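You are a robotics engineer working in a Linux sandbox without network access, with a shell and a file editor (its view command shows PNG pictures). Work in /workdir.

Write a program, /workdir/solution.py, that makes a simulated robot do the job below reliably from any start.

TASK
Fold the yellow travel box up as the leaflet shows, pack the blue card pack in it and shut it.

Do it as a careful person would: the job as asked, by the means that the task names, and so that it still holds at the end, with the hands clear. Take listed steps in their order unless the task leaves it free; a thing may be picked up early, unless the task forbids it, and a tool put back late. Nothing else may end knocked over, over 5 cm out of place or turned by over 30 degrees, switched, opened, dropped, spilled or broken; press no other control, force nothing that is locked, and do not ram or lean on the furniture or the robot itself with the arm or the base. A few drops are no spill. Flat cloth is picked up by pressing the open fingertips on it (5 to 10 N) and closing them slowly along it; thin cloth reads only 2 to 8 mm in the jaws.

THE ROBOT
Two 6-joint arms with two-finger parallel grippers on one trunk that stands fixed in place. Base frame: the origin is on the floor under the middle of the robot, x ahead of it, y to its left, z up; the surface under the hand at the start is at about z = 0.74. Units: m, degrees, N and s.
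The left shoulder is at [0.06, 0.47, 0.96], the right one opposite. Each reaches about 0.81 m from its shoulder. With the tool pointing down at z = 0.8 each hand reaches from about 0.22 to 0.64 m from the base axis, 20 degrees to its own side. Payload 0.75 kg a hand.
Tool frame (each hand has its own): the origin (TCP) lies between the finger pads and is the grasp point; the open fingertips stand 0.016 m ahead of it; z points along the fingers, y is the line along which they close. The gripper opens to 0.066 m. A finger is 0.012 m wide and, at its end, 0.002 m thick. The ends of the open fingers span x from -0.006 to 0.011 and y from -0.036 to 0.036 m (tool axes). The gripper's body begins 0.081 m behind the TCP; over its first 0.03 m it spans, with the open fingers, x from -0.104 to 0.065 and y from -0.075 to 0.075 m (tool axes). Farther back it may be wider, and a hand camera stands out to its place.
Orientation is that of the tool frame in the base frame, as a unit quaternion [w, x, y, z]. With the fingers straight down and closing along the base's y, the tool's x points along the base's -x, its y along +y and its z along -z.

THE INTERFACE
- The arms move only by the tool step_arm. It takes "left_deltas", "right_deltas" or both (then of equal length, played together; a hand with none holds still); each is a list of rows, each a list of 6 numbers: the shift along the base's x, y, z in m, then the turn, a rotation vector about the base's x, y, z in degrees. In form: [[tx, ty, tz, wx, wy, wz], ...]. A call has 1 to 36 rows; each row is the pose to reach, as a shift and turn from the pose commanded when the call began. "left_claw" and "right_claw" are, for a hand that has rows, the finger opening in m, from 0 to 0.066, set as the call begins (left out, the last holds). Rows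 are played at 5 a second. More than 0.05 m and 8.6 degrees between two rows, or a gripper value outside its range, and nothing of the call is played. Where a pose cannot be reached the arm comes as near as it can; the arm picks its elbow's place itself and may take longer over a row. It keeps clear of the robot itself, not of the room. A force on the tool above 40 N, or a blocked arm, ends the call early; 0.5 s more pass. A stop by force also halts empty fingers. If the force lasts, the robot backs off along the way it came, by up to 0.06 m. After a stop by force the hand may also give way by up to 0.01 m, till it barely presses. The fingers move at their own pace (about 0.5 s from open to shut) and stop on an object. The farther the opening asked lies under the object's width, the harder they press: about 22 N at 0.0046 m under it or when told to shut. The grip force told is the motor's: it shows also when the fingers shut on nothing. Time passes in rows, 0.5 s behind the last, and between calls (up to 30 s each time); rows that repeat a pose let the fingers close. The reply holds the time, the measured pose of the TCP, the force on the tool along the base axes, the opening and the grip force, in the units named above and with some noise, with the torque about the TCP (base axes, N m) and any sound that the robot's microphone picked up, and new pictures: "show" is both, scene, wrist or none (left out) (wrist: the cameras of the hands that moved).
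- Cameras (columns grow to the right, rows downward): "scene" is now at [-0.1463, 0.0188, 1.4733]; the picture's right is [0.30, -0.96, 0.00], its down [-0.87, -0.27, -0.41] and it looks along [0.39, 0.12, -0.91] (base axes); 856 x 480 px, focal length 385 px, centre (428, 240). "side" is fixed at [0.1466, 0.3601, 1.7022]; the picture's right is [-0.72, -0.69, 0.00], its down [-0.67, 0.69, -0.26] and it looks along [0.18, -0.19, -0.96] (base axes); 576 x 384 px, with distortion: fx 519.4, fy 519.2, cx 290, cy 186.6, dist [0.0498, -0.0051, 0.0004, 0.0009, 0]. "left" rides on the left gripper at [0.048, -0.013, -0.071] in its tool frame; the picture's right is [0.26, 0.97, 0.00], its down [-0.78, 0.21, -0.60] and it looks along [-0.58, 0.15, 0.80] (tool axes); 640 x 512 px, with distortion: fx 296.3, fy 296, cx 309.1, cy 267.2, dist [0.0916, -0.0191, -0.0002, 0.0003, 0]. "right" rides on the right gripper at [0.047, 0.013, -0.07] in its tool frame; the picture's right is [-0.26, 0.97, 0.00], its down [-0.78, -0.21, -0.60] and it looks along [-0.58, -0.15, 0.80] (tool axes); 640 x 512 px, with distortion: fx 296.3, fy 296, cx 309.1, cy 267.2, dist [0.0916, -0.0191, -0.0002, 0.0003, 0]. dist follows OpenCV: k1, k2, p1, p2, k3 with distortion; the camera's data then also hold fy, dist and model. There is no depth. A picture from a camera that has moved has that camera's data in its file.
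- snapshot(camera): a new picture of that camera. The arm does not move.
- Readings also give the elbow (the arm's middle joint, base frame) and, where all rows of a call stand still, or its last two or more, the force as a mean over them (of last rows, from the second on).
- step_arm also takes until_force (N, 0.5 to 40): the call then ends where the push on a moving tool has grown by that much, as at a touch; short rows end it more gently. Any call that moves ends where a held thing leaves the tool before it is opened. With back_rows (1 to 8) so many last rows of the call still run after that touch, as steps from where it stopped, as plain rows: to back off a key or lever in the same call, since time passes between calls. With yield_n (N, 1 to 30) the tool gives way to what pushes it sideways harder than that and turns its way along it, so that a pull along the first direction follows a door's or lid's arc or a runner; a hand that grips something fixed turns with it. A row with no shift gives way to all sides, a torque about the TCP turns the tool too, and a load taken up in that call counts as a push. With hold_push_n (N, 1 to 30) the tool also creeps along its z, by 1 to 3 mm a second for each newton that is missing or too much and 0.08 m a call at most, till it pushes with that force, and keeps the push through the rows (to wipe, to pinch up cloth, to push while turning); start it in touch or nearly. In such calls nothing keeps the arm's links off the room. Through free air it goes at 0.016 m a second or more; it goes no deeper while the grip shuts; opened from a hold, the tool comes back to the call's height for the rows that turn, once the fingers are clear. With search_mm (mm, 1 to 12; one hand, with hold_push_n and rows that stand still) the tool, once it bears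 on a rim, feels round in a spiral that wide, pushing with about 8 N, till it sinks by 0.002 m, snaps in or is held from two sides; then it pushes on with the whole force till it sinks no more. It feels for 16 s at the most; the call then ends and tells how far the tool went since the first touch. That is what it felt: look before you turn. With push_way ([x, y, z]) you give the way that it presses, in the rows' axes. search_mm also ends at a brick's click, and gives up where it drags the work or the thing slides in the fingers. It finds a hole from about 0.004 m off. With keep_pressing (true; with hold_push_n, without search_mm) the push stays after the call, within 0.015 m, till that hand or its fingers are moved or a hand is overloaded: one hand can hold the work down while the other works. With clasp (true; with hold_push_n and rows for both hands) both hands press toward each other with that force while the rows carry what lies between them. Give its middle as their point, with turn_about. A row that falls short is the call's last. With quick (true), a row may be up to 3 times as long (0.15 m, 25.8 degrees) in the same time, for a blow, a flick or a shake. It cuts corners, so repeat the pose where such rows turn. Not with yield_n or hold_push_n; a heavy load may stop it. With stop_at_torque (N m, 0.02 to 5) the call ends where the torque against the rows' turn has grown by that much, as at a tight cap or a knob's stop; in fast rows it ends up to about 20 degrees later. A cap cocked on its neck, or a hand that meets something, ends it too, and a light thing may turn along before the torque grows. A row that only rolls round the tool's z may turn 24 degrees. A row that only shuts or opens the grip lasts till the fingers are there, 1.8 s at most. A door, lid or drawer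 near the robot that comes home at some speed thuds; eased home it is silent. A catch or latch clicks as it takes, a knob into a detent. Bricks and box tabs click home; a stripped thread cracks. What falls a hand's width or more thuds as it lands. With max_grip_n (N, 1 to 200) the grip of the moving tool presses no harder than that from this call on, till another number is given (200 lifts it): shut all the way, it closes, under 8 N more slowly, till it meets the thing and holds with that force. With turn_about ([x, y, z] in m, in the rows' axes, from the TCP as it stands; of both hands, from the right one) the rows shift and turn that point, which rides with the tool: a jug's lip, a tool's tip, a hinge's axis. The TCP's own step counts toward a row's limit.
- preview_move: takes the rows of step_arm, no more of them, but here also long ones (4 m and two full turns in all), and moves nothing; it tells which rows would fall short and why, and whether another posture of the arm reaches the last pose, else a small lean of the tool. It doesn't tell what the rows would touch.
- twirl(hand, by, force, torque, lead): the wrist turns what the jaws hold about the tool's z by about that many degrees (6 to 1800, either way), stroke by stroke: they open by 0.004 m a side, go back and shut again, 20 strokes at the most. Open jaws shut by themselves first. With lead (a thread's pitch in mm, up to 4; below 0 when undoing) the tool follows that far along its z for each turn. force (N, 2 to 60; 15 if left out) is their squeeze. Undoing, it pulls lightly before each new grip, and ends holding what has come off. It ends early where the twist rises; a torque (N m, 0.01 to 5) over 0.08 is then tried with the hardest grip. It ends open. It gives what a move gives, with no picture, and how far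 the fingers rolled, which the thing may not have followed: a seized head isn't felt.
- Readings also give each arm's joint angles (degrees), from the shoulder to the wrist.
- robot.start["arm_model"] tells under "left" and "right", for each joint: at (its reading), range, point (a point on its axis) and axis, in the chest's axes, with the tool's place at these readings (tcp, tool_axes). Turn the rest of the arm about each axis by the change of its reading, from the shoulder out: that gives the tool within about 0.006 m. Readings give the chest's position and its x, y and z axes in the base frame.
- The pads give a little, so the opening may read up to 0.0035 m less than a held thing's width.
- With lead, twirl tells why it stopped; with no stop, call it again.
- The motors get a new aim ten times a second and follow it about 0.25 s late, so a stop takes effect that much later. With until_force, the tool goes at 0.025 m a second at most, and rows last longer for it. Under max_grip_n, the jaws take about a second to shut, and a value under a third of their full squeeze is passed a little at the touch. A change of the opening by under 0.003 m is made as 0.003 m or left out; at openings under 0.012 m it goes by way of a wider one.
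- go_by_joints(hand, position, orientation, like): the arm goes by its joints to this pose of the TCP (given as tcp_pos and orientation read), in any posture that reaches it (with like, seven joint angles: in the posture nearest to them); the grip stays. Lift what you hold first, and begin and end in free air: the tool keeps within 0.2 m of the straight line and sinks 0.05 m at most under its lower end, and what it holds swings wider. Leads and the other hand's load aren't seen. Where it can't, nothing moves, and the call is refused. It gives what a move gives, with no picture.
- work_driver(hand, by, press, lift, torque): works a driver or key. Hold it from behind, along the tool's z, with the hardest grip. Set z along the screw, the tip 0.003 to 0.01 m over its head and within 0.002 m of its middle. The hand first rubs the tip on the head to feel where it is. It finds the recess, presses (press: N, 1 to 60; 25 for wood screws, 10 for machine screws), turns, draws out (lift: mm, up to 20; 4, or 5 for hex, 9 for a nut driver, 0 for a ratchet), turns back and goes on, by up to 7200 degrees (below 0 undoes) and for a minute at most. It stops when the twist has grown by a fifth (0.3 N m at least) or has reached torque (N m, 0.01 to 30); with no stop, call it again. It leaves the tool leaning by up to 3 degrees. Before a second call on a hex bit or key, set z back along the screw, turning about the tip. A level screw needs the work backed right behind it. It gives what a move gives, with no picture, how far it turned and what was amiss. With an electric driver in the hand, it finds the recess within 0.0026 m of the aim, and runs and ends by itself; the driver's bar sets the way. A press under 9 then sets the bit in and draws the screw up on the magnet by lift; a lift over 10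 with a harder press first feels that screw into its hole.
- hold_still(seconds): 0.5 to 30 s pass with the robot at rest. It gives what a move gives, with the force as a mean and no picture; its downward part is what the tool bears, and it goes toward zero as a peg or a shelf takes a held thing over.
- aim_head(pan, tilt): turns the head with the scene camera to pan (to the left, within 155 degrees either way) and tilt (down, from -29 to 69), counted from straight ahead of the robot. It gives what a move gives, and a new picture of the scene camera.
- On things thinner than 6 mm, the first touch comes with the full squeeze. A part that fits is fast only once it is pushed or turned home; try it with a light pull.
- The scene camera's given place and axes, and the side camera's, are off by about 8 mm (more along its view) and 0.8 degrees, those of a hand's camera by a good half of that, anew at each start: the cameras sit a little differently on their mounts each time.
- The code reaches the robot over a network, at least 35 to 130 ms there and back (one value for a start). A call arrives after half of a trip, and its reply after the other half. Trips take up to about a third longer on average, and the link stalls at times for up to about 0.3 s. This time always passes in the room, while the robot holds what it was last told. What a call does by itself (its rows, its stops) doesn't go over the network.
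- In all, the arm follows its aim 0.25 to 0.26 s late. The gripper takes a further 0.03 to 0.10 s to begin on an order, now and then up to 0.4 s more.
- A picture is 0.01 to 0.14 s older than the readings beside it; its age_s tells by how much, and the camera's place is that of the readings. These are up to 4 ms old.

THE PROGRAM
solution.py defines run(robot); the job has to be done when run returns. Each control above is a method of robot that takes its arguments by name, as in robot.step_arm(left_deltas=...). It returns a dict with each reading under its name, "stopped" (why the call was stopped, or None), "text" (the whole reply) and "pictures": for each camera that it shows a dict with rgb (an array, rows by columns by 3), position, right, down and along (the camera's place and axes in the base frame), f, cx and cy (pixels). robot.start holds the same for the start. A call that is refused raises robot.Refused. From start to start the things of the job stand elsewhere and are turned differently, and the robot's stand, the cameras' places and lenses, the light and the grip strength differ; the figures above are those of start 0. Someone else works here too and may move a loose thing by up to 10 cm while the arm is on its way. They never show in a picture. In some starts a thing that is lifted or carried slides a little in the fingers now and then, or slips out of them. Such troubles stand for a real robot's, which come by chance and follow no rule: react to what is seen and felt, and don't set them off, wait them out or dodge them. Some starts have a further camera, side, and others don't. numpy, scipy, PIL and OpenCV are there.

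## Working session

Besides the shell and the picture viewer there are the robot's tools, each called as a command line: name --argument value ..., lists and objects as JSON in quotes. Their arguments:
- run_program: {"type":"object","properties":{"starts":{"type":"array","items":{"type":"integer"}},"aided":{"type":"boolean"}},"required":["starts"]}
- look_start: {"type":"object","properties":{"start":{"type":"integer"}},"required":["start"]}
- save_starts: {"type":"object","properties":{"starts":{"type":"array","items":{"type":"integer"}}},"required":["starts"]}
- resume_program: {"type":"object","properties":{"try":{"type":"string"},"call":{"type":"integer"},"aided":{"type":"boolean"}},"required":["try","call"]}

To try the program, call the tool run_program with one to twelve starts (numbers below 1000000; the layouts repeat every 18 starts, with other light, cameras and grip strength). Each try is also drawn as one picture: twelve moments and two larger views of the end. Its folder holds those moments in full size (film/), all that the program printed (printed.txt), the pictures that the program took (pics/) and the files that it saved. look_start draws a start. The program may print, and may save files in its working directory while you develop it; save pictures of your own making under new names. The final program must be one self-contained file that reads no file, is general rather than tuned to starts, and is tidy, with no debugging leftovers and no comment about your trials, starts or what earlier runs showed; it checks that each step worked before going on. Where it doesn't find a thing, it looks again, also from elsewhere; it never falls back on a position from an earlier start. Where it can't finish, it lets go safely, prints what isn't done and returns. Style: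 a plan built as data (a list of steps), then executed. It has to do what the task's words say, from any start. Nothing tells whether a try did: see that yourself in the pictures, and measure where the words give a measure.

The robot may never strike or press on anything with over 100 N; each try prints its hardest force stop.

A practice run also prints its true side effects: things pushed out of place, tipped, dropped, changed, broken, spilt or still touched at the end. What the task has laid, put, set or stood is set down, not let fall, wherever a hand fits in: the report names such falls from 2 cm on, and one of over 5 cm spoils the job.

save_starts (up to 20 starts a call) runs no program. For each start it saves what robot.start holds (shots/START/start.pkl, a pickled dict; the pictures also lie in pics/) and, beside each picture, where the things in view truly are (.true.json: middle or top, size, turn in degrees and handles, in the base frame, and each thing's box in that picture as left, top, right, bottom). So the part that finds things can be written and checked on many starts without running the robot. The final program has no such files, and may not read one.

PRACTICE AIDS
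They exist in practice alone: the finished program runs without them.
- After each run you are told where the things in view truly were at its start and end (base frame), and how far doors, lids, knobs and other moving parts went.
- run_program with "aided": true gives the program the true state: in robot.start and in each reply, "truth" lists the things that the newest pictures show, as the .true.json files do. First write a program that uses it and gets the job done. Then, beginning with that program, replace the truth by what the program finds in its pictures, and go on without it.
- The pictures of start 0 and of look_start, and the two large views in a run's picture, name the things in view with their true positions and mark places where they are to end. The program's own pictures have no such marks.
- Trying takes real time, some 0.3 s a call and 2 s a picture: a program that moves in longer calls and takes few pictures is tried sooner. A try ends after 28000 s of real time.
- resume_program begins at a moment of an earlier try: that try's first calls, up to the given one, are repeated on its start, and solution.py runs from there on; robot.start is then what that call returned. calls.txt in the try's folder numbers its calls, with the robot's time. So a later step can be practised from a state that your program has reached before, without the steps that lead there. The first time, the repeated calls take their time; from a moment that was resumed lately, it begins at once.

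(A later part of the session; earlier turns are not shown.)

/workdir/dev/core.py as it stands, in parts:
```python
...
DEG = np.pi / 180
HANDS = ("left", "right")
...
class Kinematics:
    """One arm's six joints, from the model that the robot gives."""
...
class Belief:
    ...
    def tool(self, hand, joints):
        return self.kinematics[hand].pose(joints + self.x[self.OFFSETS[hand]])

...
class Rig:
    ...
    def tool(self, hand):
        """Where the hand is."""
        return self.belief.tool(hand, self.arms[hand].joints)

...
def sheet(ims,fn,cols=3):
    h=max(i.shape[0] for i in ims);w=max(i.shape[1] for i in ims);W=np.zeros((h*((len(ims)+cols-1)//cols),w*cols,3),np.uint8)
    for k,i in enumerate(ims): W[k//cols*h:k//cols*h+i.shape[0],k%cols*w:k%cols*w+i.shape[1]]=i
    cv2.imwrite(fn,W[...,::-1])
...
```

```bash
cd /workdir && cat src/40_motion.py dev/harness.py dev/build.py
```

```text
# ---------------------------------------------------------------- moving

POINT_DOWN = np.diag([-1.0, 1, -1])


class Arm:
    """Keeps one arm's commanded joints, and leads them by their friction and sag."""
    FRICTION = np.array([0.28, 0.55, 0.5, 0.15, 0.12, 0.15]) * DEG
    SAG_PER_NM = np.array([0, 0.155, 0.22, 0.4, 0.4, 0]) * DEG
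    GIVE_PER_NM = np.array([0.72, 0.22, 0.26, 1.1, 1.1, 0]) * DEG

    def __init__(self, start, hand):
        self.hand, self.kinematics = hand, Kinematics(start, hand)
        self.read(start)
        self.aim, self.command = self.joints, self.kinematics.pose(self.joints)
        self.bias = np.array([0.08, 0, 0, 0, -0.2, 0]) * DEG
        self.lead, self.strain, self.push = np.zeros(6), np.zeros(6), np.zeros(3)

    def read(self, reply):
        w, *xyz = reply[self.hand + "_orientation"]
        pose = Pose(reply[self.hand + "_tcp_pos"], Rotation.from_quat([*xyz, w]).as_matrix())
        rough = np.array(reply[self.hand + "_joint angles"])[Kinematics.JOINTS] * DEG
        self.joints = self.kinematics.solve(pose, rough)[0]
        self.width = reply[self.hand + "_grip_width"]
        self.force = np.array(reply[self.hand + "_contact_force"])

    def commands(self, path):
        """The poses to command so that the joints pass through the given angles, pushing with the given forces."""
        poses = []
        for q, push in path:
            tool, axes, points = self.kinematics.forward(q)
            strain = self.GIVE_PER_NM * (np.cross(axes, tool(TIP_Z * Z) - points) @ push)
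            self.lead = np.clip(self.lead + (q + strain - self.aim - self.strain) / (0.15 * DEG), -1, 1)
            self.aim, self.strain, self.push = q, strain, push
            sag = self.SAG_PER_NM * self.kinematics.gravity(q) + self.bias
            poses.append(self.kinematics.pose(q + strain - sag + self.FRICTION * self.lead))
        return poses


class Rig:
    """The robot, moved in true places of the base frame."""

    def __init__(self, robot):
        self.robot = robot
        self.arms = {hand: Arm(robot.start, hand) for hand in HANDS}
        self.belief = Belief({hand: arm.kinematics for hand, arm in self.arms.items()})

    def take(self, reply):
        for arm in self.arms.values():
            arm.read(reply)
        self.reply = reply

    def tool(self, hand):
        """Where the hand is."""
        return self.belief.tool(hand, self.arms[hand].joints)

    def aim(self, hand):
        """Where the hand was last sent."""
        return self.belief.tool(hand, self.arms[hand].aim)

    def view(self, camera, reply=None):
        reply = reply or self.robot.snapshot(camera=camera)
        return View(camera, reply["pictures"][camera], {hand: arm.joints for hand, arm in self.arms.items()},
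                    {hand: arm.width for hand, arm in self.arms.items()})

    def jump(self, hand, pose):
        """Goes by the joints to a pose as read, after which the commanded pose is known exactly."""
        arm = self.arms[hand]
        *xyz, w = Rotation.from_matrix(pose.R).as_quat()
        self.take(self.robot.go_by_joints(hand=hand, position=pose.p.tolist(), orientation=[float(v) for v in (w, *xyz)]))
        arm.aim, arm.command = arm.joints, pose

    def move(self, paths, speed=0.1, spin=30, grip=None, pause=0, **options):
        """Takes each hand through its list of poses; the hands reach their poses in step."""
        count = max(len(path) for path in paths.values())
        legs, pushes = {}, {}
        for hand, path in paths.items():
            stops = [(self.aim(hand), self.arms[hand].push), *path, *[path[-1]] * (count - len(path))]
            legs[hand] = [stop[0] if isinstance(stop, tuple) else stop for stop in stops]
            pushes[hand] = np.array([stop[1] if isinstance(stop, tuple) else np.zeros(3) for stop in stops], float)
        times = [0]
        for k in range(count):
            gaps = np.array([(*legs[hand][k].gap(legs[hand][k + 1]), np.linalg.norm(np.diff(pushes[hand], axis=0)[k]))
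                             for hand in paths]).max(0)
            times.append(times[-1] + max(gaps[0] / speed, gaps[1] / (spin * DEG), gaps[2] / 12, 1e-3))
        marks = np.interp(np.linspace(0, times[-1], int(np.ceil(5 * times[-1])) + 1)[1:], times, range(count + 1))
        commands = {}
        for hand, leg in legs.items():
            arm, offsets, path = self.arms[hand], self.belief.x[Belief.OFFSETS[hand]], []
            q = arm.aim + offsets
            for mark in marks:
                k = min(int(mark), count - 1)
                q, miss = arm.kinematics.solve(leg[k].toward(leg[k + 1], mark - k), q)
                if miss > 4 * MM:
                    raise Failed(f"the {hand} hand cannot reach {leg[k + 1].p.round(3)}")
                path.append((q - offsets, pushes[hand][k] + (mark - k) * (pushes[hand][k + 1] - pushes[hand][k])))
            commands[hand] = arm.commands(path + path[-1:] * pause)
        self.play(commands, {hand + "_claw": float(width) for hand, width in (grip or {}).items()} | options)

    def play(self, commands, options):
        total = len(next(iter(commands.values())))
        for first in range(0, total, 36):
            rows = {}
            for hand, poses in commands.items():
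                arm, part = self.arms[hand], poses[first:first + 36]
                rows[hand + "_deltas"] = [[*(pose.p - arm.command.p).tolist(),
                                           *(rotvec(pose.R @ arm.command.R.T) / DEG).tolist()] for pose in part]
                arm.command = part[-1]
            self.take(self.robot.step_arm(**rows, **options))
            if self.reply["stopped"]:
                raise Failed("a move was stopped: " + str(self.reply["stopped"]))

    def settle(self, hand, pose, within=1 * MM):
        """Brings a hand that is free, and nearly there, onto a pose."""
        arm = self.arms[hand]
        for _ in range(4):
            if np.linalg.norm(self.tool(hand).p - pose.p) < within:
                break
            arm.bias += 0.5 * np.clip(arm.joints - arm.aim, -0.5 * DEG, 0.5 * DEG)
            arm.aim = arm.joints
            self.move({hand: [pose]})


def hand_at(point, R, finger=0, width=0):
    """The tool's pose that puts a fingertip (finger +1 or -1; 0: between both) at a point."""
    return Pose(np.asarray(point) - R @ [TIP_X, finger * width / 2, TIP_Z], R)


def attitude(heading, lean=0, toward=0):
    """Fingers down, turned by `heading`; then the wrist leans by `lean` toward the bearing `toward` (degrees)."""
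    return turn(lean * DEG * np.array([-np.sin(toward * DEG), np.cos(toward * DEG), 0])) @ turn(heading * DEG * Z) @ POINT_DOWN
# ---- development harness
import pickle,os,time,glob
np.set_printoptions(precision=2,suppress=True,linewidth=170)
def overlay(belief,view,gamma=.75):
    im=(255*(view.rgb/255.)**gamma).astype(np.uint8).copy();cam=belief.camera(view)[0];poses=belief.poses()
    P=np.array([poses[NAMES[k]](p) for k,p in zip(BLANK.panel,BLANK.point)]);px=view.project(cam,P)
    ok=view.inside(px)&(cam.inverse()(P)[:,2]>.02);lab,reach=BLANK.cast(poses,cam.p,unit(P-cam.p));ok&=reach>np.linalg.norm(P-cam.p,axis=1)-.004
    for q in px[ok]: im[int(q[1]+.5),int(q[0]+.5)]=(255,0,0)
    for q in getattr(view,'matched',[]):
        if view.inside(q): im[int(q[1]+.5),int(q[0]+.5)]=(0,0,255)
    return im
def sheet(ims,fn,cols=3):
    h=max(i.shape[0] for i in ims);w=max(i.shape[1] for i in ims);W=np.zeros((h*((len(ims)+cols-1)//cols),w*cols,3),np.uint8)
    for k,i in enumerate(ims): W[k//cols*h:k//cols*h+i.shape[0],k%cols*w:k%cols*w+i.shape[1]]=i
    cv2.imwrite(fn,W[...,::-1])
LOG=[]
class Count:
    """counts calls like calls.txt does"""
    def __init__(s,robot,n=0): s._r=robot;s.n=n;s.start=robot.start;s.truth={}
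    def __getattr__(s,k):
        f=getattr(s._r,k)
        def call(**kw):
            s.n+=1;r=f(**kw)
            if 'left_tcp_pos' in r and getattr(s,'g',None):
                s.g.take(r);LOG.append((s.n,k,{h:(a.kinematics.solve(a.command,a.joints)[0],a.joints,a.force,np.array(r[h+'_moment']),a.aim) for h,a in s.g.arms.items()}));pickle.dump(LOG,open('log.pkl','wb'))
            for key,val in r.items():
                if key not in s.start and key not in('pictures','truth','stopped','text','taken') and 'mean' not in key and 'allow' not in key and 'sound' not in key: print('  KEY',s.n,key,val)
            if r.get('pictures'): s.truth={t['name'].replace('yellow travel box ','').replace(' wall','').replace(' lid',''):t for t in r.get('truth',[])}
            for key,val in r.items():
                if 'sound' in key or 'hear' in key: print('  SOUND',s.n,key,val)
            return r
        return call
def ang(g,names=None):
    T=g.robot.truth;b=T.get('yellow travel box')
    short=lambda n:''.join(w[0] for w in n.split()) if ' ' in n else n
    return (f"box {b['centre']} {b['yaw']+90:.0f} t{b['tilt']} " if b else '')+' '.join(f"{short(n)}={t['now']:.0f}" for n,t in sorted(T.items()) if 'now' in t and (abs(t['now'])>=.5 if names is None else n in names))
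def checkpoint(g,name,extra=None):
    r=g.robot;g.robot=None;rep=g.reply;g.reply=None
    pickle.dump((r.n,{h:{k:(v if not isinstance(v,Pose) else (v.p,v.R)) for k,v in a.__dict__.items() if k!='kinematics'} for h,a in g.arms.items()},g.belief.x,g.belief.P,getattr(g,'start0',None) or {k:v for k,v in r.start.items() if k!='pictures'},extra),open(f'ck_{name}.pkl','wb'));g.robot=r;g.reply=rep
    print('CHECKPOINT',name,'call',r.n)
def restore(robot,path):
    n,arms,x,P,st,extra=pickle.load(open(path,'rb'))
    c=Count(robot,n);c.start=st;g=Rig(c);c.g=g;g.start0=st;g.belief.x,g.belief.P=x,P
    for h,d in arms.items():
        for k,v in d.items(): setattr(g.arms[h],k,Pose(*v) if isinstance(v,tuple) else v)
    g.reply=robot.start;g.extra=extra
    return g
SHOTS=[]
def shot(g,cam,tag='',crop=True):
    v=g.view(cam);im=(255*(v.rgb/255.)**.75).astype(np.uint8)
    if cam=='scene':
        c=v.project(v.stated,g.belief.frame()([0.03,0,.04])).astype(int);x0=np.clip(c[0]-100,0,im.shape[1]-200);y0=np.clip(c[1]-80,0,im.shape[0]-160)
        im=cv2.resize(im[y0:y0+160,x0:x0+200],(480,384),interpolation=cv2.INTER_CUBIC)
    else: im=cv2.resize(im[::-1,::-1],(480,384),interpolation=cv2.INTER_AREA)
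    im=im.copy();cv2.putText(im,f'{len(SHOTS)} {cam} {tag}',(5,16),0,.55,(255,255,255),1);SHOTS.append(im);sheet(SHOTS,'sheet.png',4)
    print(f'[{len(SHOTS)-1}] {tag}:',ang(g));return v
def tip(g,h,finger=0):
    return (g.belief.frame().inverse()@g.tool(h))([TIP_X,finger*g.arms[h].width/2,TIP_Z])*1e3
def B(g,p,R,finger=0,width=0): return g.belief.frame()@hand_at(np.array(p)*MM,R,finger,width)
def calib(robot):
    g=Rig(Count(robot));g.robot.g=g;b=g.belief
    for h in HANDS: g.jump(h,Pose([.33,.3*SIDE[h],1.0],attitude(-30*SIDE[h])))
    g.take(g.robot.aim_head(pan=5,tilt=55));v=g.view('scene',g.reply)
    sc,x,y,yaw=find_blank(b,v);b.place(x,y,yaw,20*MM,2*DEG);b.fit(v,b.box_edges)
    for h in HANDS:
        s=SIDE[h]
        for k,(p,R) in enumerate([((0,60*s,130),attitude(-20*s,10,120*s)),((-20,110*s,70),attitude(-90*s,30,100*s)),((30,120*s,60),attitude(0,35,90*s))]):
            g.move({h:[B(g,p,R)]},speed=.2,spin=40,show='wrist');v=g.view(h,g.reply)
            if k==0: b.fit(v,b.finger_edges)
            n=b.fit(v,b.box_edges)
        g.move({h:[B(g,(0,220*s,120),attitude(-40*s,30,90*s))]},speed=.2,spin=40)
    return g
def F(g,f): return g.belief.frame().R@np.array(f,float)
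def low(g,p,R,width=0,fingers=(1,-1)):
    "pose with the lowest tip corner at box point p (mm)"
    c=np.array([finger_corner(0,s,0,f,width) for s in(-1,1) for f in fingers])@R.T;k=c[c[:,2]<c[:,2].min()+1e-4].mean(0)
    return g.belief.frame()@Pose(np.array(p)*MM-k,R)
def lowtip(g,h):
    T=g.belief.frame().inverse()@g.tool(h);c=T(np.array([finger_corner(0,s,0,f,g.arms[h].width) for s in(-1,1) for f in (1,-1)]));return c[c[:,2]<c[:,2].min()+1e-3].mean(0)*1e3
def look(g,h,tag=''):
    b=g.belief;b.doubt(2*MM,1*DEG);v=shot(g,h,tag);n=b.fit(v,b.box_edges);return n
def zoom(g,h,finger,tag=''):
    v=g.view(h,g.reply if g.reply.get('pictures',{}).get(h) else None);b=g.belief
    c=v.project(b.camera(v)[0],g.tool(h)([TIP_X,finger*g.arms[h].width/2,TIP_Z])).astype(int);a=(255*(v.rgb/255.)**.6).astype(np.uint8)
    im=cv2.resize(cv2.getRectSubPix(a,(125,100),(float(c[0]),float(c[1])))[::-1,::-1],(300,240),interpolation=cv2.INTER_CUBIC).copy()
    cv2.putText(im,tag,(5,16),0,.55,(255,255,255),1);SHOTS.append(im);sheet(SHOTS,'sheet.png',5)
import sys,glob
s=''.join(open(f).read() for f in sorted(glob.glob('/workdir/src/*.py')))
open('/workdir/dev/core.py','w').write(s+'\n'+open('/workdir/dev/harness.py').read())
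if len(sys.argv)>1: s+='\n'+open('/workdir/dev/harness.py').read()+'\n'+open(sys.argv[1]).read()
open('/workdir/solution.py','w').write(s)
compile(s,'solution.py','exec')
```

```bash
cd /workdir && cat dev/e7.py dev/e8.py; ls pics start0/pics runs/014_start10 runs/014_start10/film; python3 -c "
import json;d=json.load(open('shots/10/pics/000_scene.true.json'));
for t in (d if isinstance(d,list) else d.get('things',d)): print(t)
" 2>&1 | cut -c1-420 | head -40
```

```text
def views(g,h,fingers=True):
    b=g.belief;s=SIDE[h];yaw=np.degrees(b.x[b.BOX][5]);c=b.frame().p
    for k,(p,R) in enumerate([((10,40*s,130),attitude(-20*s,10,120*s)),((10,90*s,70),attitude(-90*s,30,100*s)),((50,100*s,60),attitude(0,35,90*s))]):
        g.move({h:[hand_at(c+np.array(p)*MM,R)]},speed=.2,spin=40,show='wrist');v=g.view(h,g.reply)
        if k==0 and fingers: b.fit(v,b.finger_edges)
        n=b.fit(v,b.box_edges)
def head(g,spread=.01,turned=3):
    b=g.belief;v=g.view('scene');b.doubt(spread,turned*DEG);n=b.fit(v,b.box_edges);print('head',len(n),b.frame().p*1e3,b.x[b.BOX][5]/DEG,ang(g))
def run(robot):
    g=Rig(Count(robot));g.robot.g=g;b=g.belief
    for h in HANDS: g.jump(h,Pose([.33,.3*SIDE[h],1.0],attitude(-30*SIDE[h])))
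    g.take(g.robot.aim_head(pan=5,tilt=55));v=g.view('scene',g.reply)
    sc,x,y,yaw=find_blank(b,v);b.place(x,y,yaw,20*MM,2*DEG);b.fit(v,b.box_edges)
    views(g,'left')
    for k in range(3):
        f=b.frame();goal=Pose([.32,.05,f.p[2]],turn(60*DEG*Z));d=60-b.x[b.BOX][5]/DEG
        if abs(d)<4 and np.linalg.norm(goal.p-f.p)<.008: break
        T=hand_at(f([.01,0,0]),attitude(-55-d/2));rel=f.inverse()@T;up=lambda T,h:Pose(T.p+h*Z,T.R)
        g.move({'left':[up(T,.04),up(T,.006)]},speed=.15);g.move({'left':[(T,-5*Z)]},speed=.03)
        way=unit(goal.p-f.p)*2-5*Z
        g.move({'left':[(T,way),(goal@rel,way),(goal@rel,-5*Z)]},speed=.05,spin=15);print('dragged',(g.tool('left').p-g.aim('left').p)*1e3,g.arms['left'].force)
        end=g.tool('left');g.move({'left':[up(end,.01),up(end,.05),hand_at([.33,.25,.9],attitude(-55))]},speed=.15)
        v=g.view('scene');sc,x,y,yaw=find_blank(b,v);b.place(x,y,yaw,10*MM,2*DEG);b.fit(v,b.box_edges);print(sc,b.frame().p*1e3,b.x[b.BOX][5]/DEG,ang(g))
    views(g,'right');print(b.frame().p*1e3,b.x[b.BOX][5]/DEG,ang(g))
    checkpoint(g,'spot')
def run(robot):
    g=restore(robot,'/workdir/runs/015_start10/ck_held.pkl');W=WIDE_OPEN;b=g.belief
    for name,at,out,hd,r0,lean,push in(('right front ear',(-75,-138),-90,0,49.5,2,2),('right front ear',(-75,-138),-90,0,49.5,2,4),('right front ear',(-75,-138),-90,0,49.5,12,4),('right outer',(0,-187),-90,0,96.4,3,2),('right outer',(0,-187),-90,0,96.4,3,4),('front',(-102,-55),180,90,46,2,4),('front',(-102,-55),180,90,46,12,4)):
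        R=attitude(hd,lean,out);L=lambda p:low(g,p,R,W);o=np.array([np.cos(out*DEG),np.sin(out*DEG),0]);e=np.array([*at,-1.]);hinge=e-o*r0
        fin=1 if R[2,1]<0 else -1
        g.move({'right':[L(e+o*10+Z*30),L(e+o*10+Z*15)]},show='wrist');v=g.view('right',g.reply);b.doubt(2*MM,1*DEG);b.fit(v,b.box_edges)
        arc=lambda a,r,p=0:(L(hinge+r*(o*np.cos(a*DEG)+Z*np.sin(a*DEG))),F(g,-p*(o*np.cos(a*DEG)+Z*np.sin(a*DEG))))
        g.move({'right':[L(e+o*5+Z*6),(L(e+o*5),F(g,(0,0,-2))),(L(e),F(g,-o*(push+1.5)-2*Z))]},speed=.02,show='wrist');z0=lowtip(g,'right')[2];print(name,lean,push,'edge',lowtip(g,'right'),g.arms['right'].force,ang(g)[32:])
        def gap():
            T=g.robot.truth;A={n:T[n]['now']*DEG for n in CREASES if n in T};P=fold(Pose(),A)[name if name!='right outer' else 'right inner'](np.array([*at,0])*MM)[2]*1e3
            return '%.1f/%.2f'%(P,lowtip(g,'right')[2]-z0-P)
        g.move({'right':[arc(5/r0/DEG,r0,push)]},speed=.01,show='wrist');out_=[gap()]
        for k in range(4):
            g.take(g.robot.hold_still(seconds=.5 if k<2 else 2));g.view('right');out_.append(gap())
        print('   edge height/slip',*out_,g.arms['right'].force)
        g.move({'right':[arc(6/r0/DEG,r0+10),L(e+o*10+Z*30)]})
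pics:
all0.png
all1.png
t.png
t2.png

runs/014_start10:
calls.txt
ck_spot.pkl
film
film.png
log.pkl
pics
printed.txt
solution.py

runs/014_start10/film:
00_0s.png
01_4s.png
02_9s.png
03_16s.png
04_22s.png
05_24s.png
06_32s.png
07_35s.png
08_42s.png
09_45s.png
10_51s.png
11_54s.png

start0/pics:
000_left.json
000_left.png
000_right.json
000_right.png
000_scene.json
000_scene.png
000_side.json
000_side.png
{'name': 'yellow travel box', 'centre': [0.398, 0.168, 0.741], 'size': [0.181, 0.112, 0.002], 'yaw': -76.0, 'tilt': 0, 'foot_top_z': [0.74, 0.742], 'box': [291, 222, 359, 274]}
{'name': 'blue card pack', 'centre': [0.419, -0.208, 0.752], 'size': [0.054, 0.074, 0.024], 'yaw': -86.0, 'tilt': 0, 'foot_top_z': [0.74, 0.764], 'box': [430, 202, 453, 227]}
{'name': 'yellow travel box inside', 'top': [0.402, 0.169, 0.742], 'size': [0.142, 0.086], 'yaw': -76.0}
{'name': 'yellow travel box left outer wall', 'centre': [0.37, 0.279, 0.741], 'moves': 'turns', 'axis': [0.97, 0.25, 0.0], 'pivot': [0.376, 0.256, 0.741], 'now': -0.0, 'shut_open': [90.0, 0.0], 'box': [275, 245, 300, 281]}
{'name': 'yellow travel box left front ear', 'centre': [0.295, 0.258, 0.741], 'handles': [[0.294, 0.278, 0.741]], 'moves': 'turns', 'axis': [0.97, 0.25, 0.0], 'pivot': [0.299, 0.234, 0.741], 'now': -0.0, 'shut_open': [90.0, 0.0], 'box': [284, 274, 306, 290]}
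{'name': 'yellow travel box left wall top', 'centre': [0.364, 0.304, 0.741], 'moves': 'turns', 'axis': [0.97, 0.25, 0.0], 'pivot': [0.364, 0.302, 0.741], 'now': 0.0, 'shut_open': [90.0, 0.0], 'box': [274, 252, 284, 281]}
{'name': 'yellow travel box left inner wall', 'centre': [0.357, 0.329, 0.741], 'handles': [[0.353, 0.344, 0.741]], 'moves': 'turns', 'axis': [0.97, 0.25, 0.0], 'pivot': [0.363, 0.307, 0.741], 'now': 0.0, 'shut_open': [90.0, 0.0], 'box': [258, 252, 282, 287]}
{'name': 'yellow travel box front wall', 'centre': [0.322, 0.149, 0.741], 'moves': 'turns', 'axis': [-0.25, 0.97, 0.0], 'pivot': [0.344, 0.155, 0.741], 'now': 0.0, 'shut_open': [90.0, 0.0], 'box': [301, 248, 365, 286]}
{'name': 'yellow travel box left back ear', 'centre': [0.446, 0.297, 0.741], 'handles': [[0.437, 0.315, 0.741]], 'moves': 'turns', 'axis': [0.97, 0.25, 0.0], 'pivot': [0.454, 0.274, 0.741], 'now': 0.0, 'shut_open': [90.0, 0.0], 'box': [272, 234, 291, 250]}
{'name': 'yellow travel box back wall', 'centre': [0.475, 0.188, 0.741], 'moves': 'turns', 'axis': [0.25, -0.97, 0.0], 'pivot': [0.453, 0.182, 0.741], 'now': -0.0, 'shut_open': [90.0, 0.0], 'box': [287, 212, 346, 244]}
{'name': 'yellow travel box right front ear', 'centre': [0.351, 0.04, 0.741], 'handles': [[0.36, 0.022, 0.741]], 'moves': 'turns', 'axis': [-0.97, -0.25, 0.0], 'pivot': [0.343, 0.063, 0.741], 'now': -0.0, 'shut_open': [90.0, 0.0], 'box': [359, 242, 378, 259]}
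{'name': 'yellow travel box left lid wing', 'centre': [0.529, 0.305, 0.741], 'handles': [[0.538, 0.321, 0.741]], 'moves': 'turns', 'axis': [0.97, 0.25, 0.0], 'pivot': [0.53, 0.287, 0.741], 'now': 0.0, 'shut_open': [90.0, 0.0], 'box': [270, 210, 289, 233]}
{'name': 'yellow travel box right inner wall', 'centre': [0.439, 0.008, 0.741], 'handles': [[0.443, -0.007, 0.741]], 'moves': 'turns', 'axis': [-0.97, -0.25, 0.0], 'pivot': [0.434, 0.03, 0.741], 'now': 0.0, 'shut_open': [90.0, 0.0], 'box': [362, 211, 388, 240]}
{'name': 'yellow travel box right wall top', 'centre': [0.433, 0.033, 0.741], 'moves': 'turns', 'axis': [-0.97, -0.25, 0.0], 'pivot': [0.433, 0.035, 0.741], 'now': 0.0, 'shut_open': [90.0, 0.0], 'box': [360, 216, 374, 241]}
{'name': 'yellow travel box right outer wall', 'centre': [0.427, 0.058, 0.741], 'moves': 'turns', 'axis': [-0.97, -0.25, 0.0], 'pivot': [0.421, 0.081, 0.741], 'now': 0.0, 'shut_open': [90.0, 0.0], 'box': [347, 216, 374, 248]}
{'name': 'yellow travel box lid', 'centre': [0.551, 0.208, 0.741], 'moves': 'turns', 'axis': [0.25, -0.97, 0.0], 'pivot': [0.498, 0.194, 0.741], 'now': -0.0, 'shut_open': [90.0, 0.0], 'box': [281, 191, 339, 232]}
```

View /workdir/start0/pics/000_scene.png

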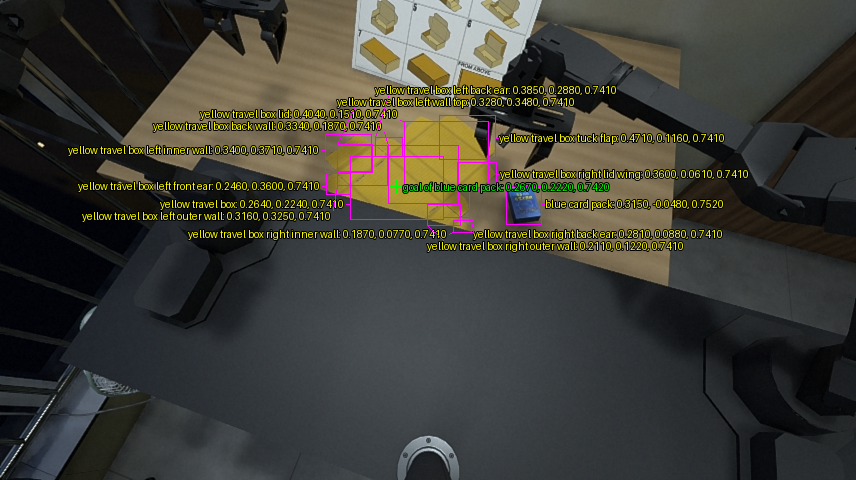

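View /workdir/runs/015_start10/film.png

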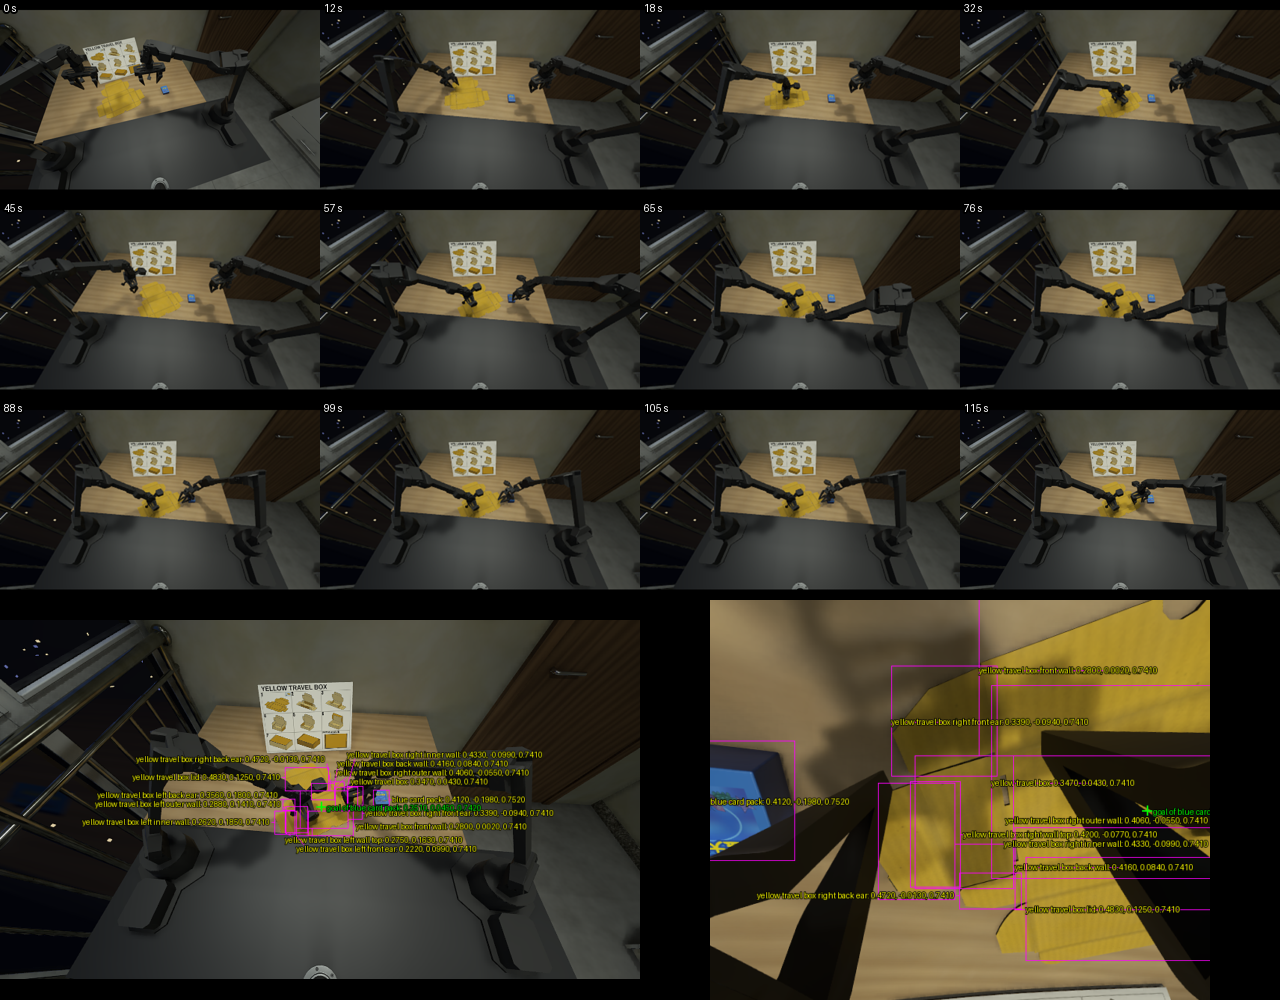

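```bash
cd /workdir && ls runs/002_start12 runs/002_start12/pics | head -60; cat runs/016_start10/printed.txt
```

```text
runs/002_start12:
blank0.pkl
blank1.pkl
blank2.pkl
blank3.pkl
blank4.pkl
blank5.pkl
calls.txt
film
film.png
leaf0.pkl
leaf1.pkl
leaf2.pkl
leaf3.pkl
leaf4.pkl
leaf5.pkl
pics
printed.txt
solution.py

runs/002_start12/pics:
000_left.json
000_left.png
000_right.json
000_right.png
000_scene.json
000_scene.png
000_side.json
000_side.png
002_left.json
002_left.png
004_left.json
004_left.png
005_left.json
005_left.png
006_left.json
006_left.png
007_left.json
007_left.png
009_left.json
009_left.png
010_left.json
010_left.png
010_scene.json
010_scene.png
011_left.json
011_left.png
011_scene.json
011_scene.png
012_left.json
012_left.png
012_scene.json
012_scene.png
013_left.json
013_left.png
013_scene.json
013_scene.png
014_left.json
014_left.png
014_scene.json
right front ear 2 2 edge [ -74.06 -138.68   -0.55] [-1.9 -8.5  4.7] 
   edge height/slip 3.4/0.21 3.6/0.28 3.9/0.22 4.3/0.41 4.7/0.48 [ 1.4 -1.6 -1.4]
right front ear 2 4 edge [ -74.8  -138.41   -0.53] [-0.3 -9.9  3.8] rfe=1
   edge height/slip 4.1/-0.56 4.4/-0.52 4.6/-0.50 5.3/-0.61 5.8/-0.63 [ 0.6 -4.5 -1.4]
right front ear 12 4 edge [ -75.55 -138.16   -0.2 ] [-0.4 -9.6  2.8] 
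   edge height/slip 3.0/-0.46 3.9/-0.10 4.2/-0.16 4.6/-0.31 5.5/-0.04 [ 0.8 -2.9 -1.9]
right outer 3 2 edge [   0.03 -187.16   -0.28] [-2.7 -6.4  2.6] rfe=0
   edge height/slip 2.2/1.88 1.8/3.34 1.8/3.64 1.8/4.32 1.8/4.90 [ 0.   0.3 -0.5]
right outer 3 4 edge [  -1.07 -186.45   -0.44] [ -1.6 -10.    2.4] rfe=0 ro=1
   edge height/slip 3.7/-1.91 4.0/-1.87 4.5/-1.99 5.3/-1.88 5.9/-1.91 [ 0.8 -3.6 -0.7]
  KEY 88 stops so far 1, the hardest at 40 N
  KEY 88 stopped in row 16 (left hand) the force on the tool passed its limit at 40 N (the readings are from after the stop) (hand on the other arm); the commanded pose is now the measured one
Traceback (most recent call last):
  File "solution.py", line 780, in run
    g.move({'right':[L(e+o*10+Z*30),L(e+o*10+Z*15)]},show='wrist');v=g.view('right',g.reply);b.doubt(2*MM,1*DEG);b.fit(v,b.box_edges)
    ~~~~~~^^^^^^^^^^^^^^^^^^^^^^^^^^^^^^^^^^^^^^^^^^^^^^^^^^^^^^^^
  File "solution.py", line 653, in move
    self.play(commands, {hand + "_claw": float(width) for hand, width in (grip or {}).items()} | options)
    ~~~~~~~~~^^^^^^^^^^^^^^^^^^^^^^^^^^^^^^^^^^^^^^^^^^^^^^^^^^^^^^^^^^^^^^^^^^^^^^^^^^^^^^^^^^^^^^^^^^^^
  File "solution.py", line 666, in play
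    raise Failed("a move was stopped: " + str(self.reply["stopped"]))
<run_path>.Failed: a move was stopped: stopped in row 16 (left hand): the force on the tool passed its limit at 40 N (the readings are from after the stop) (hand on the other arm); the commanded pose is now the measured one
```

```bash
cd /workdir && python3 -c "
import cv2,glob
fs=sorted(glob.glob('runs/002_start12/pics/*_left.png'))
print(fs)
ims=[cv2.resize(cv2.imread(f),(320,256)) for f in fs]
import numpy as np
while len(ims)%5: ims.append(ims[0]*0)
cv2.imwrite('pics/t.png',np.vstack([np.hstack(ims[i:i+5]) for i in range(0,len(ims),5)]))
"
```

```text
['runs/002_start12/pics/000_left.png', 'runs/002_start12/pics/002_left.png', 'runs/002_start12/pics/004_left.png', 'runs/002_start12/pics/005_left.png', 'runs/002_start12/pics/006_left.png', 'runs/002_start12/pics/007_left.png', 'runs/002_start12/pics/009_left.png', 'runs/002_start12/pics/010_left.png', 'runs/002_start12/pics/011_left.png', 'runs/002_start12/pics/012_left.png', 'runs/002_start12/pics/013_left.png', 'runs/002_start12/pics/014_left.png', 'runs/002_start12/pics/015_left.png']
```

View /workdir/pics/t.png

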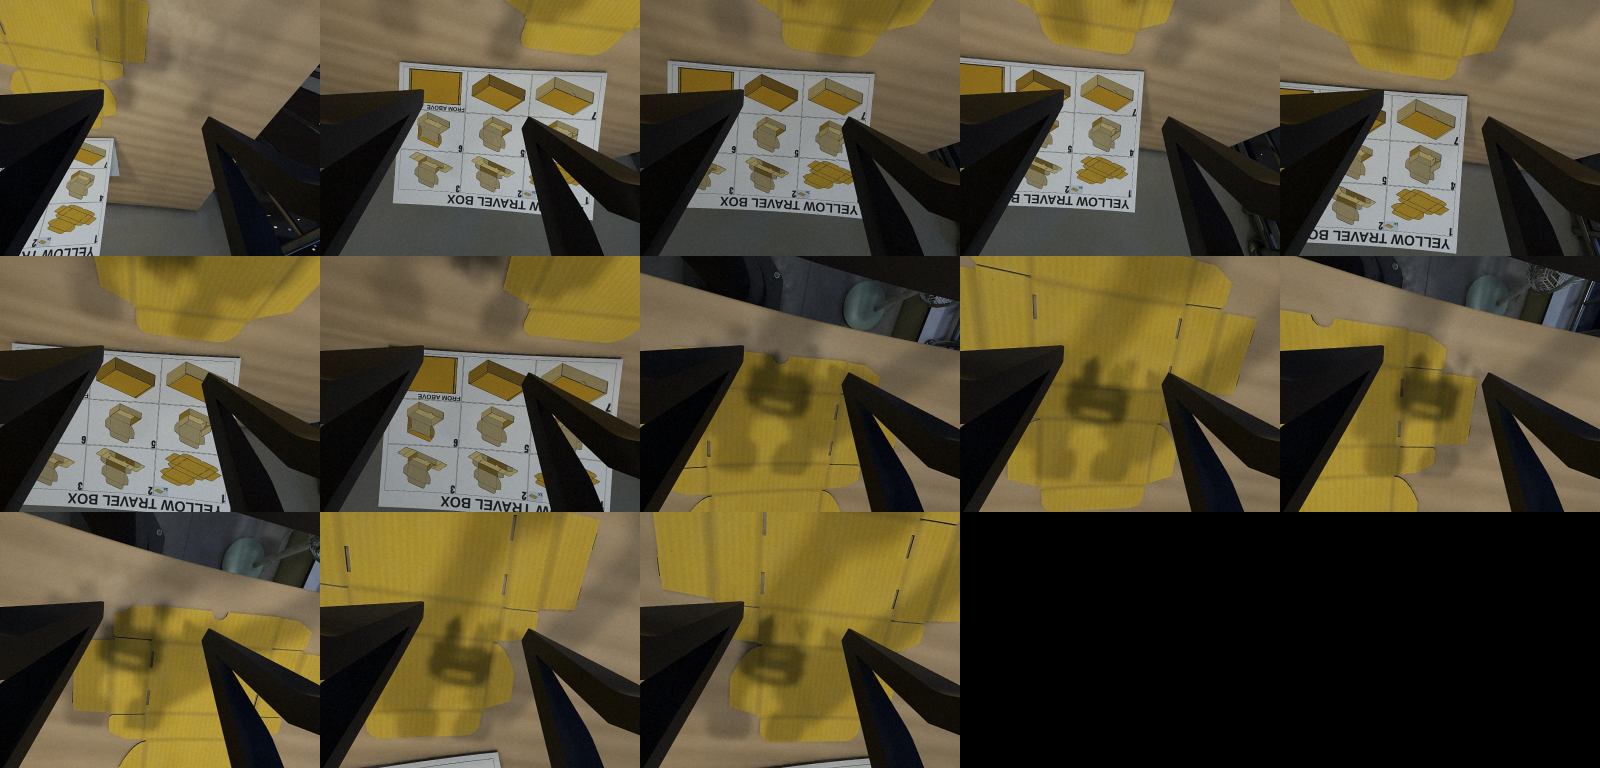

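```bash
cd /workdir && python3 -c "
import cv2,numpy as np
a=cv2.imread('runs/002_start12/pics/004_left.png');b=cv2.imread('runs/002_start12/pics/009_left.png')
def rect(im,q):
    H=cv2.getPerspectiveTransform(np.float32(q),np.float32([(0,0),(800,0),(800,600),(0,600)]));return cv2.warpPerspective(im,H,(800,600),flags=cv2.INTER_CUBIC)
cv2.imwrite('pics/t.png',np.hstack([rect(a,[(455,441),(50,412),(57,122),(468,147)]),rect(b,[(575,530),(115,510),(132,178),(602,205)])]))
"
```

```text
(no output)
```

View /workdir/pics/t.png

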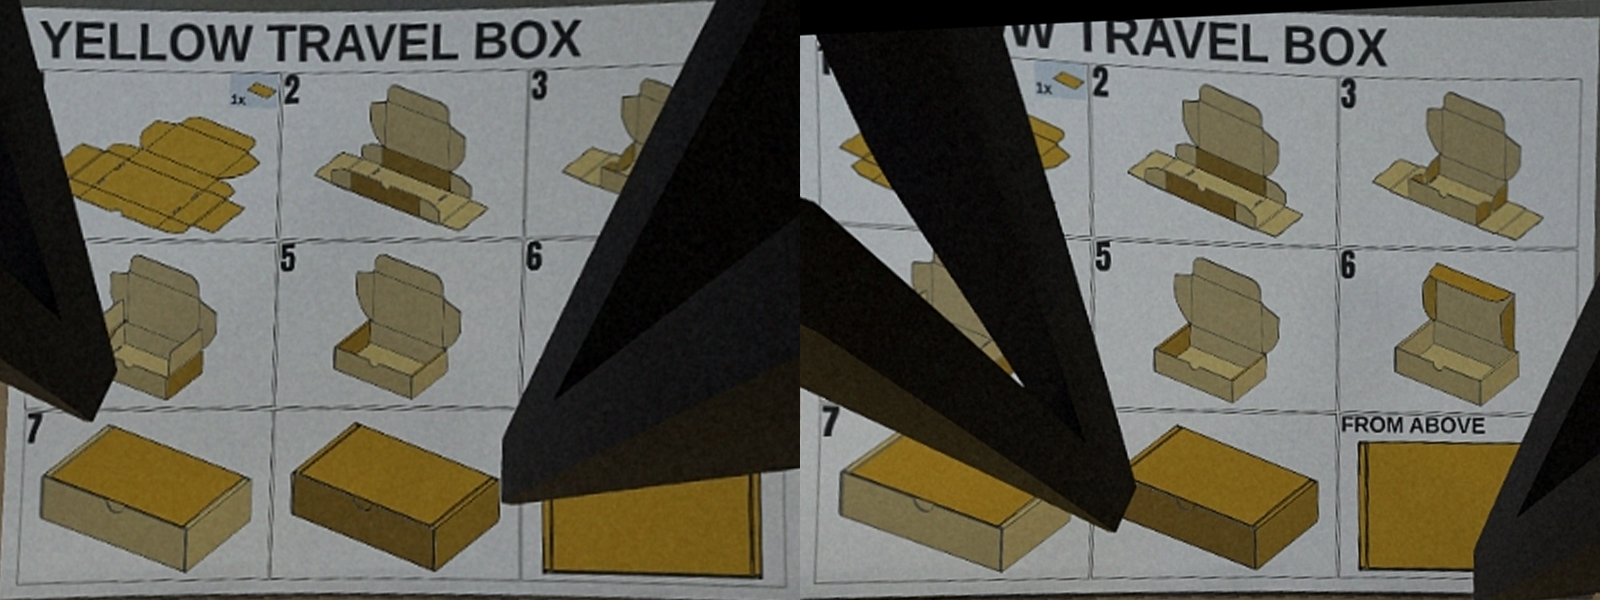

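```bash
cd /workdir && python3 dev/build.py && python3 -c "
import sys;sys.path.insert(0,'dev')
from core import *
s=pickle.load(open('shots/10/start.pkl','rb'))
for h in HANDS:
    k=Kinematics(s,h);print(h,k.zero/DEG,k.range.T/DEG,k.points,k.axes,k.tool.p,sep='\n')
print([k for k in s])
"; sed -n 1,40p runs/015_start10/printed.txt; tail -30 runs/015_start10/solution.py | cut -c1-330
```

```text
left
[38.58 -0.48 94.51  0.11 87.15 38.45]
[[-175. -104.    2. -175. -105. -175.]
 [ 175.   70.  178.  175.  126.  175.]]
[[0.06 0.47 0.91]
 [0.06 0.47 0.96]
 [0.1  0.43 1.26]
 [0.26 0.31 1.25]
 [0.34 0.25 1.24]
 [0.34 0.25 1.13]]
[[ 0.    0.   -1.  ]
 [ 0.62  0.78  0.  ]
 [ 0.62  0.78  0.  ]
 [-0.78  0.62  0.07]
 [ 0.62  0.78 -0.  ]
 [ 0.02 -0.01  1.  ]]
[0.34 0.25 1.04]
right
[60.93 18.52 66.68 -0.06 96.08 60.57]
[[-175. -104.    2. -175. -105. -175.]
 [ 175.   70.  178.  175.  126.  175.]]
[[ 0.06 -0.47  0.91]
 [ 0.06 -0.47  0.96]
 [ 0.13 -0.34  1.23]
 [ 0.23 -0.16  1.24]
 [ 0.28 -0.08  1.25]
 [ 0.28 -0.08  1.15]]
[[ 0.    0.    1.  ]
 [-0.87  0.49  0.  ]
 [-0.87  0.49  0.  ]
 [ 0.48  0.87  0.08]
 [-0.87  0.49 -0.  ]
 [-0.01 -0.02 -1.  ]]
[ 0.28 -0.08  1.05]
['stopped', 'text', 't', 'left_tcp_pos', 'left_orientation', 'left_contact_force', 'left_moment', 'left_grip_width', 'left_gripper_force', 'left_joint angles', 'left_elbow', 'right_tcp_pos', 'right_orientation', 'right_contact_force', 'right_moment', 'right_grip_width', 'right_gripper_force', 'right_joint angles', 'right_elbow', 'chest position', 'chest axes', 'head pan, tilt', 'pictures', 'arm_model']
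[-3.24 42.14  3.34] [-0.3 -1.4 21. ]
CHECKPOINT held call 27
front 50 3 edge [-96.84 -46.5    9.37] [-4.8 -7.2 12.8]
t: 67.3
left_tcp_pos: [0.3141, 0.0696, 0.7666]
left_orientation: [0.211, 0.471, 0.848, -0.118]
left_contact_force: [-0.9, 0.0, 21.4]
left_moment: [-0.07, 0.2, -0.16]
left_grip_width: 0.0658
left_gripper_force: 0.1
left_joint angles: [57.4, 31.0, 0.0, 113.3, 3.1, 7.7, -3.7]
left_elbow: [0.171, 0.2969, 1.1869]
right_tcp_pos: [0.3094, -0.0394, 0.7939]
right_orientation: [-0.399, 0.772, -0.442, 0.222]
right_contact_force: [-4.8, -7.2, 12.8]
right_moment: [0.6, 1.25, 0.79]
right_grip_width: 0.066
right_gripper_force: 0.1
right_joint angles: [72.4, 34.6, 0.0, 116.6, -115.2, 36.4, 57.9]
right_elbow: 
   6 wall 0.2 r 42.7 slip 12.60 [-1.7  1.4  0.4]
   12 wall 0.2 r 41.5 slip 13.54 [ 0.6  2.3 -3.2]
   20 wall 0.2 r 42.4 slip 19.07 [-0.7  1.3 -2.7]
   35 wall 0.2 r 43.2 slip 28.94 [ 0.4 -0.7 -2.9]
  released box [0.347, 0.043, 0.741] 31 t0 
front 50 5 edge [-94.38 -47.07   9.98] [-5.6 -4.7  8.7]
t: 76.2
left_tcp_pos: [0.3141, 0.0696, 0.7666]
left_orientation: [0.211, 0.471, 0.849, -0.118]
left_contact_force: [-0.7, -0.5, 20.4]
left_moment: [-0.03, 0.2, -0.13]
left_grip_width: 0.0658
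left_gripper_force: 0.1
left_joint angles: [57.4, 31.0, 0.0, 113.3, 3.1, 7.8, -3.6]
left_elbow: [0.171, 0.2969, 1.1869]
right_tcp_pos: [0.3118, -0.0389, 0.7947]
right_orientation: [-0.401, 0.77, -0.443, 0.223]
right_contact_force: [-5.6, -4.7, 8.7]
right_moment: [0.46, 0.87, 0.43]
right_grip_width: 0.066
    return g.belief.frame()@Pose(np.array(p)*MM-k,R)
def lowtip(g,h):
    T=g.belief.frame().inverse()@g.tool(h);c=T(np.array([finger_corner(0,s,0,f,g.arms[h].width) for s in(-1,1) for f in (1,-1)]));return c[c[:,2]<c[:,2].min()+1e-3].mean(0)*1e3
def look(g,h,tag=''):
    b=g.belief;b.doubt(2*MM,1*DEG);v=shot(g,h,tag);n=b.fit(v,b.box_edges);return n
def zoom(g,h,finger,tag=''):
    v=g.view(h,g.reply if g.reply.get('pictures',{}).get(h) else None);b=g.belief
    c=v.project(b.camera(v)[0],g.tool(h)([TIP_X,finger*g.arms[h].width/2,TIP_Z])).astype(int);a=(255*(v.rgb/255.)**.6).astype(np.uint8)
    im=cv2.resize(cv2.getRectSubPix(a,(125,100),(float(c[0]),float(c[1])))[::-1,::-1],(300,240),interpolation=cv2.INTER_CUBIC).copy()
    cv2.putText(im,tag,(5,16),0,.55,(255,255,255),1);SHOTS.append(im);sheet(SHOTS,'sheet.png',5)

def run(robot):
    g=restore(robot,'/workdir/runs/014_start10/ck_spot.pkl');W=WIDE_OPEN;b=g.belief
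    g.move({'right':[hand_at([.33,-.2,.86],attitude(30,20,-90))]},speed=.2)
    Rh=attitude(-90,25,90);g.move({'left':[B(g,(0,60,70),Rh)]},speed=.2,show='wrist');v=g.view('left',g.reply);b.fit(v,b.box_edges)
    g.move({'left':[B(g,(0,40,8),Rh),(B(g,(0,40,2),Rh),-14*Z)]},speed=.04);print(tip(g,'left'),g.arms['left'].force)
    checkpoint(g,'held')
    for name,at,out,hd,lean,push in(('front',(-102,-55),180,90,50,3),('front',(-102,-55),180,90,50,5),('right front ear',(-75,-138),-90,0,52,2),('right front ear',(-75,-138),-90,0,60,2),('right front ear',(-75,-138),-90,0,7,3)):
        R=attitude(hd,lean,out);L=lambda p:low(g,p,R,W);o=np.array([np.cos(out*DEG),np.sin(out*DEG),0]);e=np.array([*at,-1.]);hinge=e-o*(46 if name=='front' else 49.5);r0=np.linalg.norm(e-hinge)
        fin=1 if R[2,1]<0 else -1
        g.move({'right':[L(e+o*10+Z*40),L(e+o*10+Z*15)]},show='wrist');v=g.view('right',g.reply);b.doubt(2*MM,1*DEG);b.fit(v,b.box_edges)
        arc=lambda a,r,p=0:(L(hinge+r*(o*np.cos(a*DEG)+Z*np.sin(a*DEG))),F(g,-p*(o*np.cos(a*DEG)+Z*np.sin(a*DEG))))
        g.move({'right':[L(e+o*5+Z*6),(L(e+o*5),F(g,(0,0,-1))),(L(e),F(g,-o*(push+1)-Z))]},speed=.02,show='wrist');print(name,lean,push,'edge',lowtip(g,'right'),g.arms['right'].force);zoom(g,'right',fin,f'{lean} edge')
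        if lowtip(g,'right')[2]>5: print(g.reply['text'][:600])
        for a in(6,12,20,35):
            g.move({'right':[arc(a,r0,push)]},speed=.015,show='wrist');t=lowtip(g,'right')-hinge;w=g.robot.truth[name]['now'];zoom(g,'right',fin,f'{a} {w}')
            print('  ',a,'wall',w,'r %.1f slip %.2f'%(np.hypot(t@o,t[2]),r0*(np.arctan2(t[2],t@o)-w*DEG)),g.arms['right'].force)
        g.move({'right':[arc(a,r0+14)]},show='wrist');print('  released',ang(g))
        if g.robot.truth[name]['now']>8 and name!='front': break
    checkpoint(g,'ear')
```

```bash
cd /workdir && python3 -c "
import sys,json;sys.path.insert(0,'dev')
from core import *
ims=[]
for n in list(range(18))+list(range(100,118)):
    s=pickle.load(open(f'shots/{n}/start.pkl','rb'));d=json.load(open(f'shots/{n}/pics/000_scene.true.json'));d=d if isinstance(d,list) else d['things']
    t=[t for t in d if t['name']=='blue card pack']
    if not t: print(n,'no pack');continue
    t=t[0];b=t['box'];c=((b[0]+b[2])/2,(b[1]+b[3])/2)
    im=cv2.resize(cv2.getRectSubPix(s['pictures']['scene']['rgb'],(56,56),c),(168,168),interpolation=cv2.INTER_CUBIC).copy();cv2.putText(im,str(n),(2,14),0,.5,(255,255,255));ims.append(im)
    if n<18: print(n,t['centre'],t['size'],t['yaw'])
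sheet(ims,'pics/t.png',9)
"
```

```text
0 [0.315, -0.048, 0.752] [0.054, 0.074, 0.024] -65.0
1 [0.366, -0.159, 0.752] [0.054, 0.074, 0.024] -93.0
2 [0.422, -0.052, 0.752] [0.054, 0.074, 0.024] -74.0
3 [0.326, -0.077, 0.752] [0.054, 0.074, 0.024] -121.0
4 [0.384, -0.179, 0.752] [0.054, 0.074, 0.024] -95.0
5 [0.324, -0.128, 0.752] [0.054, 0.074, 0.024] -71.0
6 [0.401, -0.103, 0.752] [0.054, 0.074, 0.024] -70.0
7 [0.325, -0.046, 0.752] [0.054, 0.074, 0.024] -80.0
8 [0.323, -0.13, 0.752] [0.054, 0.074, 0.024] -105.0
9 [0.357, -0.223, 0.752] [0.054, 0.074, 0.024] -120.0
10 [0.419, -0.208, 0.752] [0.054, 0.074, 0.024] -86.0
11 [0.419, -0.144, 0.752] [0.054, 0.074, 0.024] -61.0
12 [0.419, -0.06, 0.752] [0.054, 0.074, 0.024] -89.0
13 [0.396, -0.156, 0.752] [0.054, 0.074, 0.024] -81.0
14 [0.374, -0.108, 0.752] [0.054, 0.074, 0.024] -60.0
15 [0.332, -0.166, 0.752] [0.054, 0.074, 0.024] -111.0
16 [0.399, -0.17, 0.752] [0.054, 0.074, 0.024] -113.0
17 [0.376, -0.179, 0.752] [0.054, 0.074, 0.024] -62.0
```

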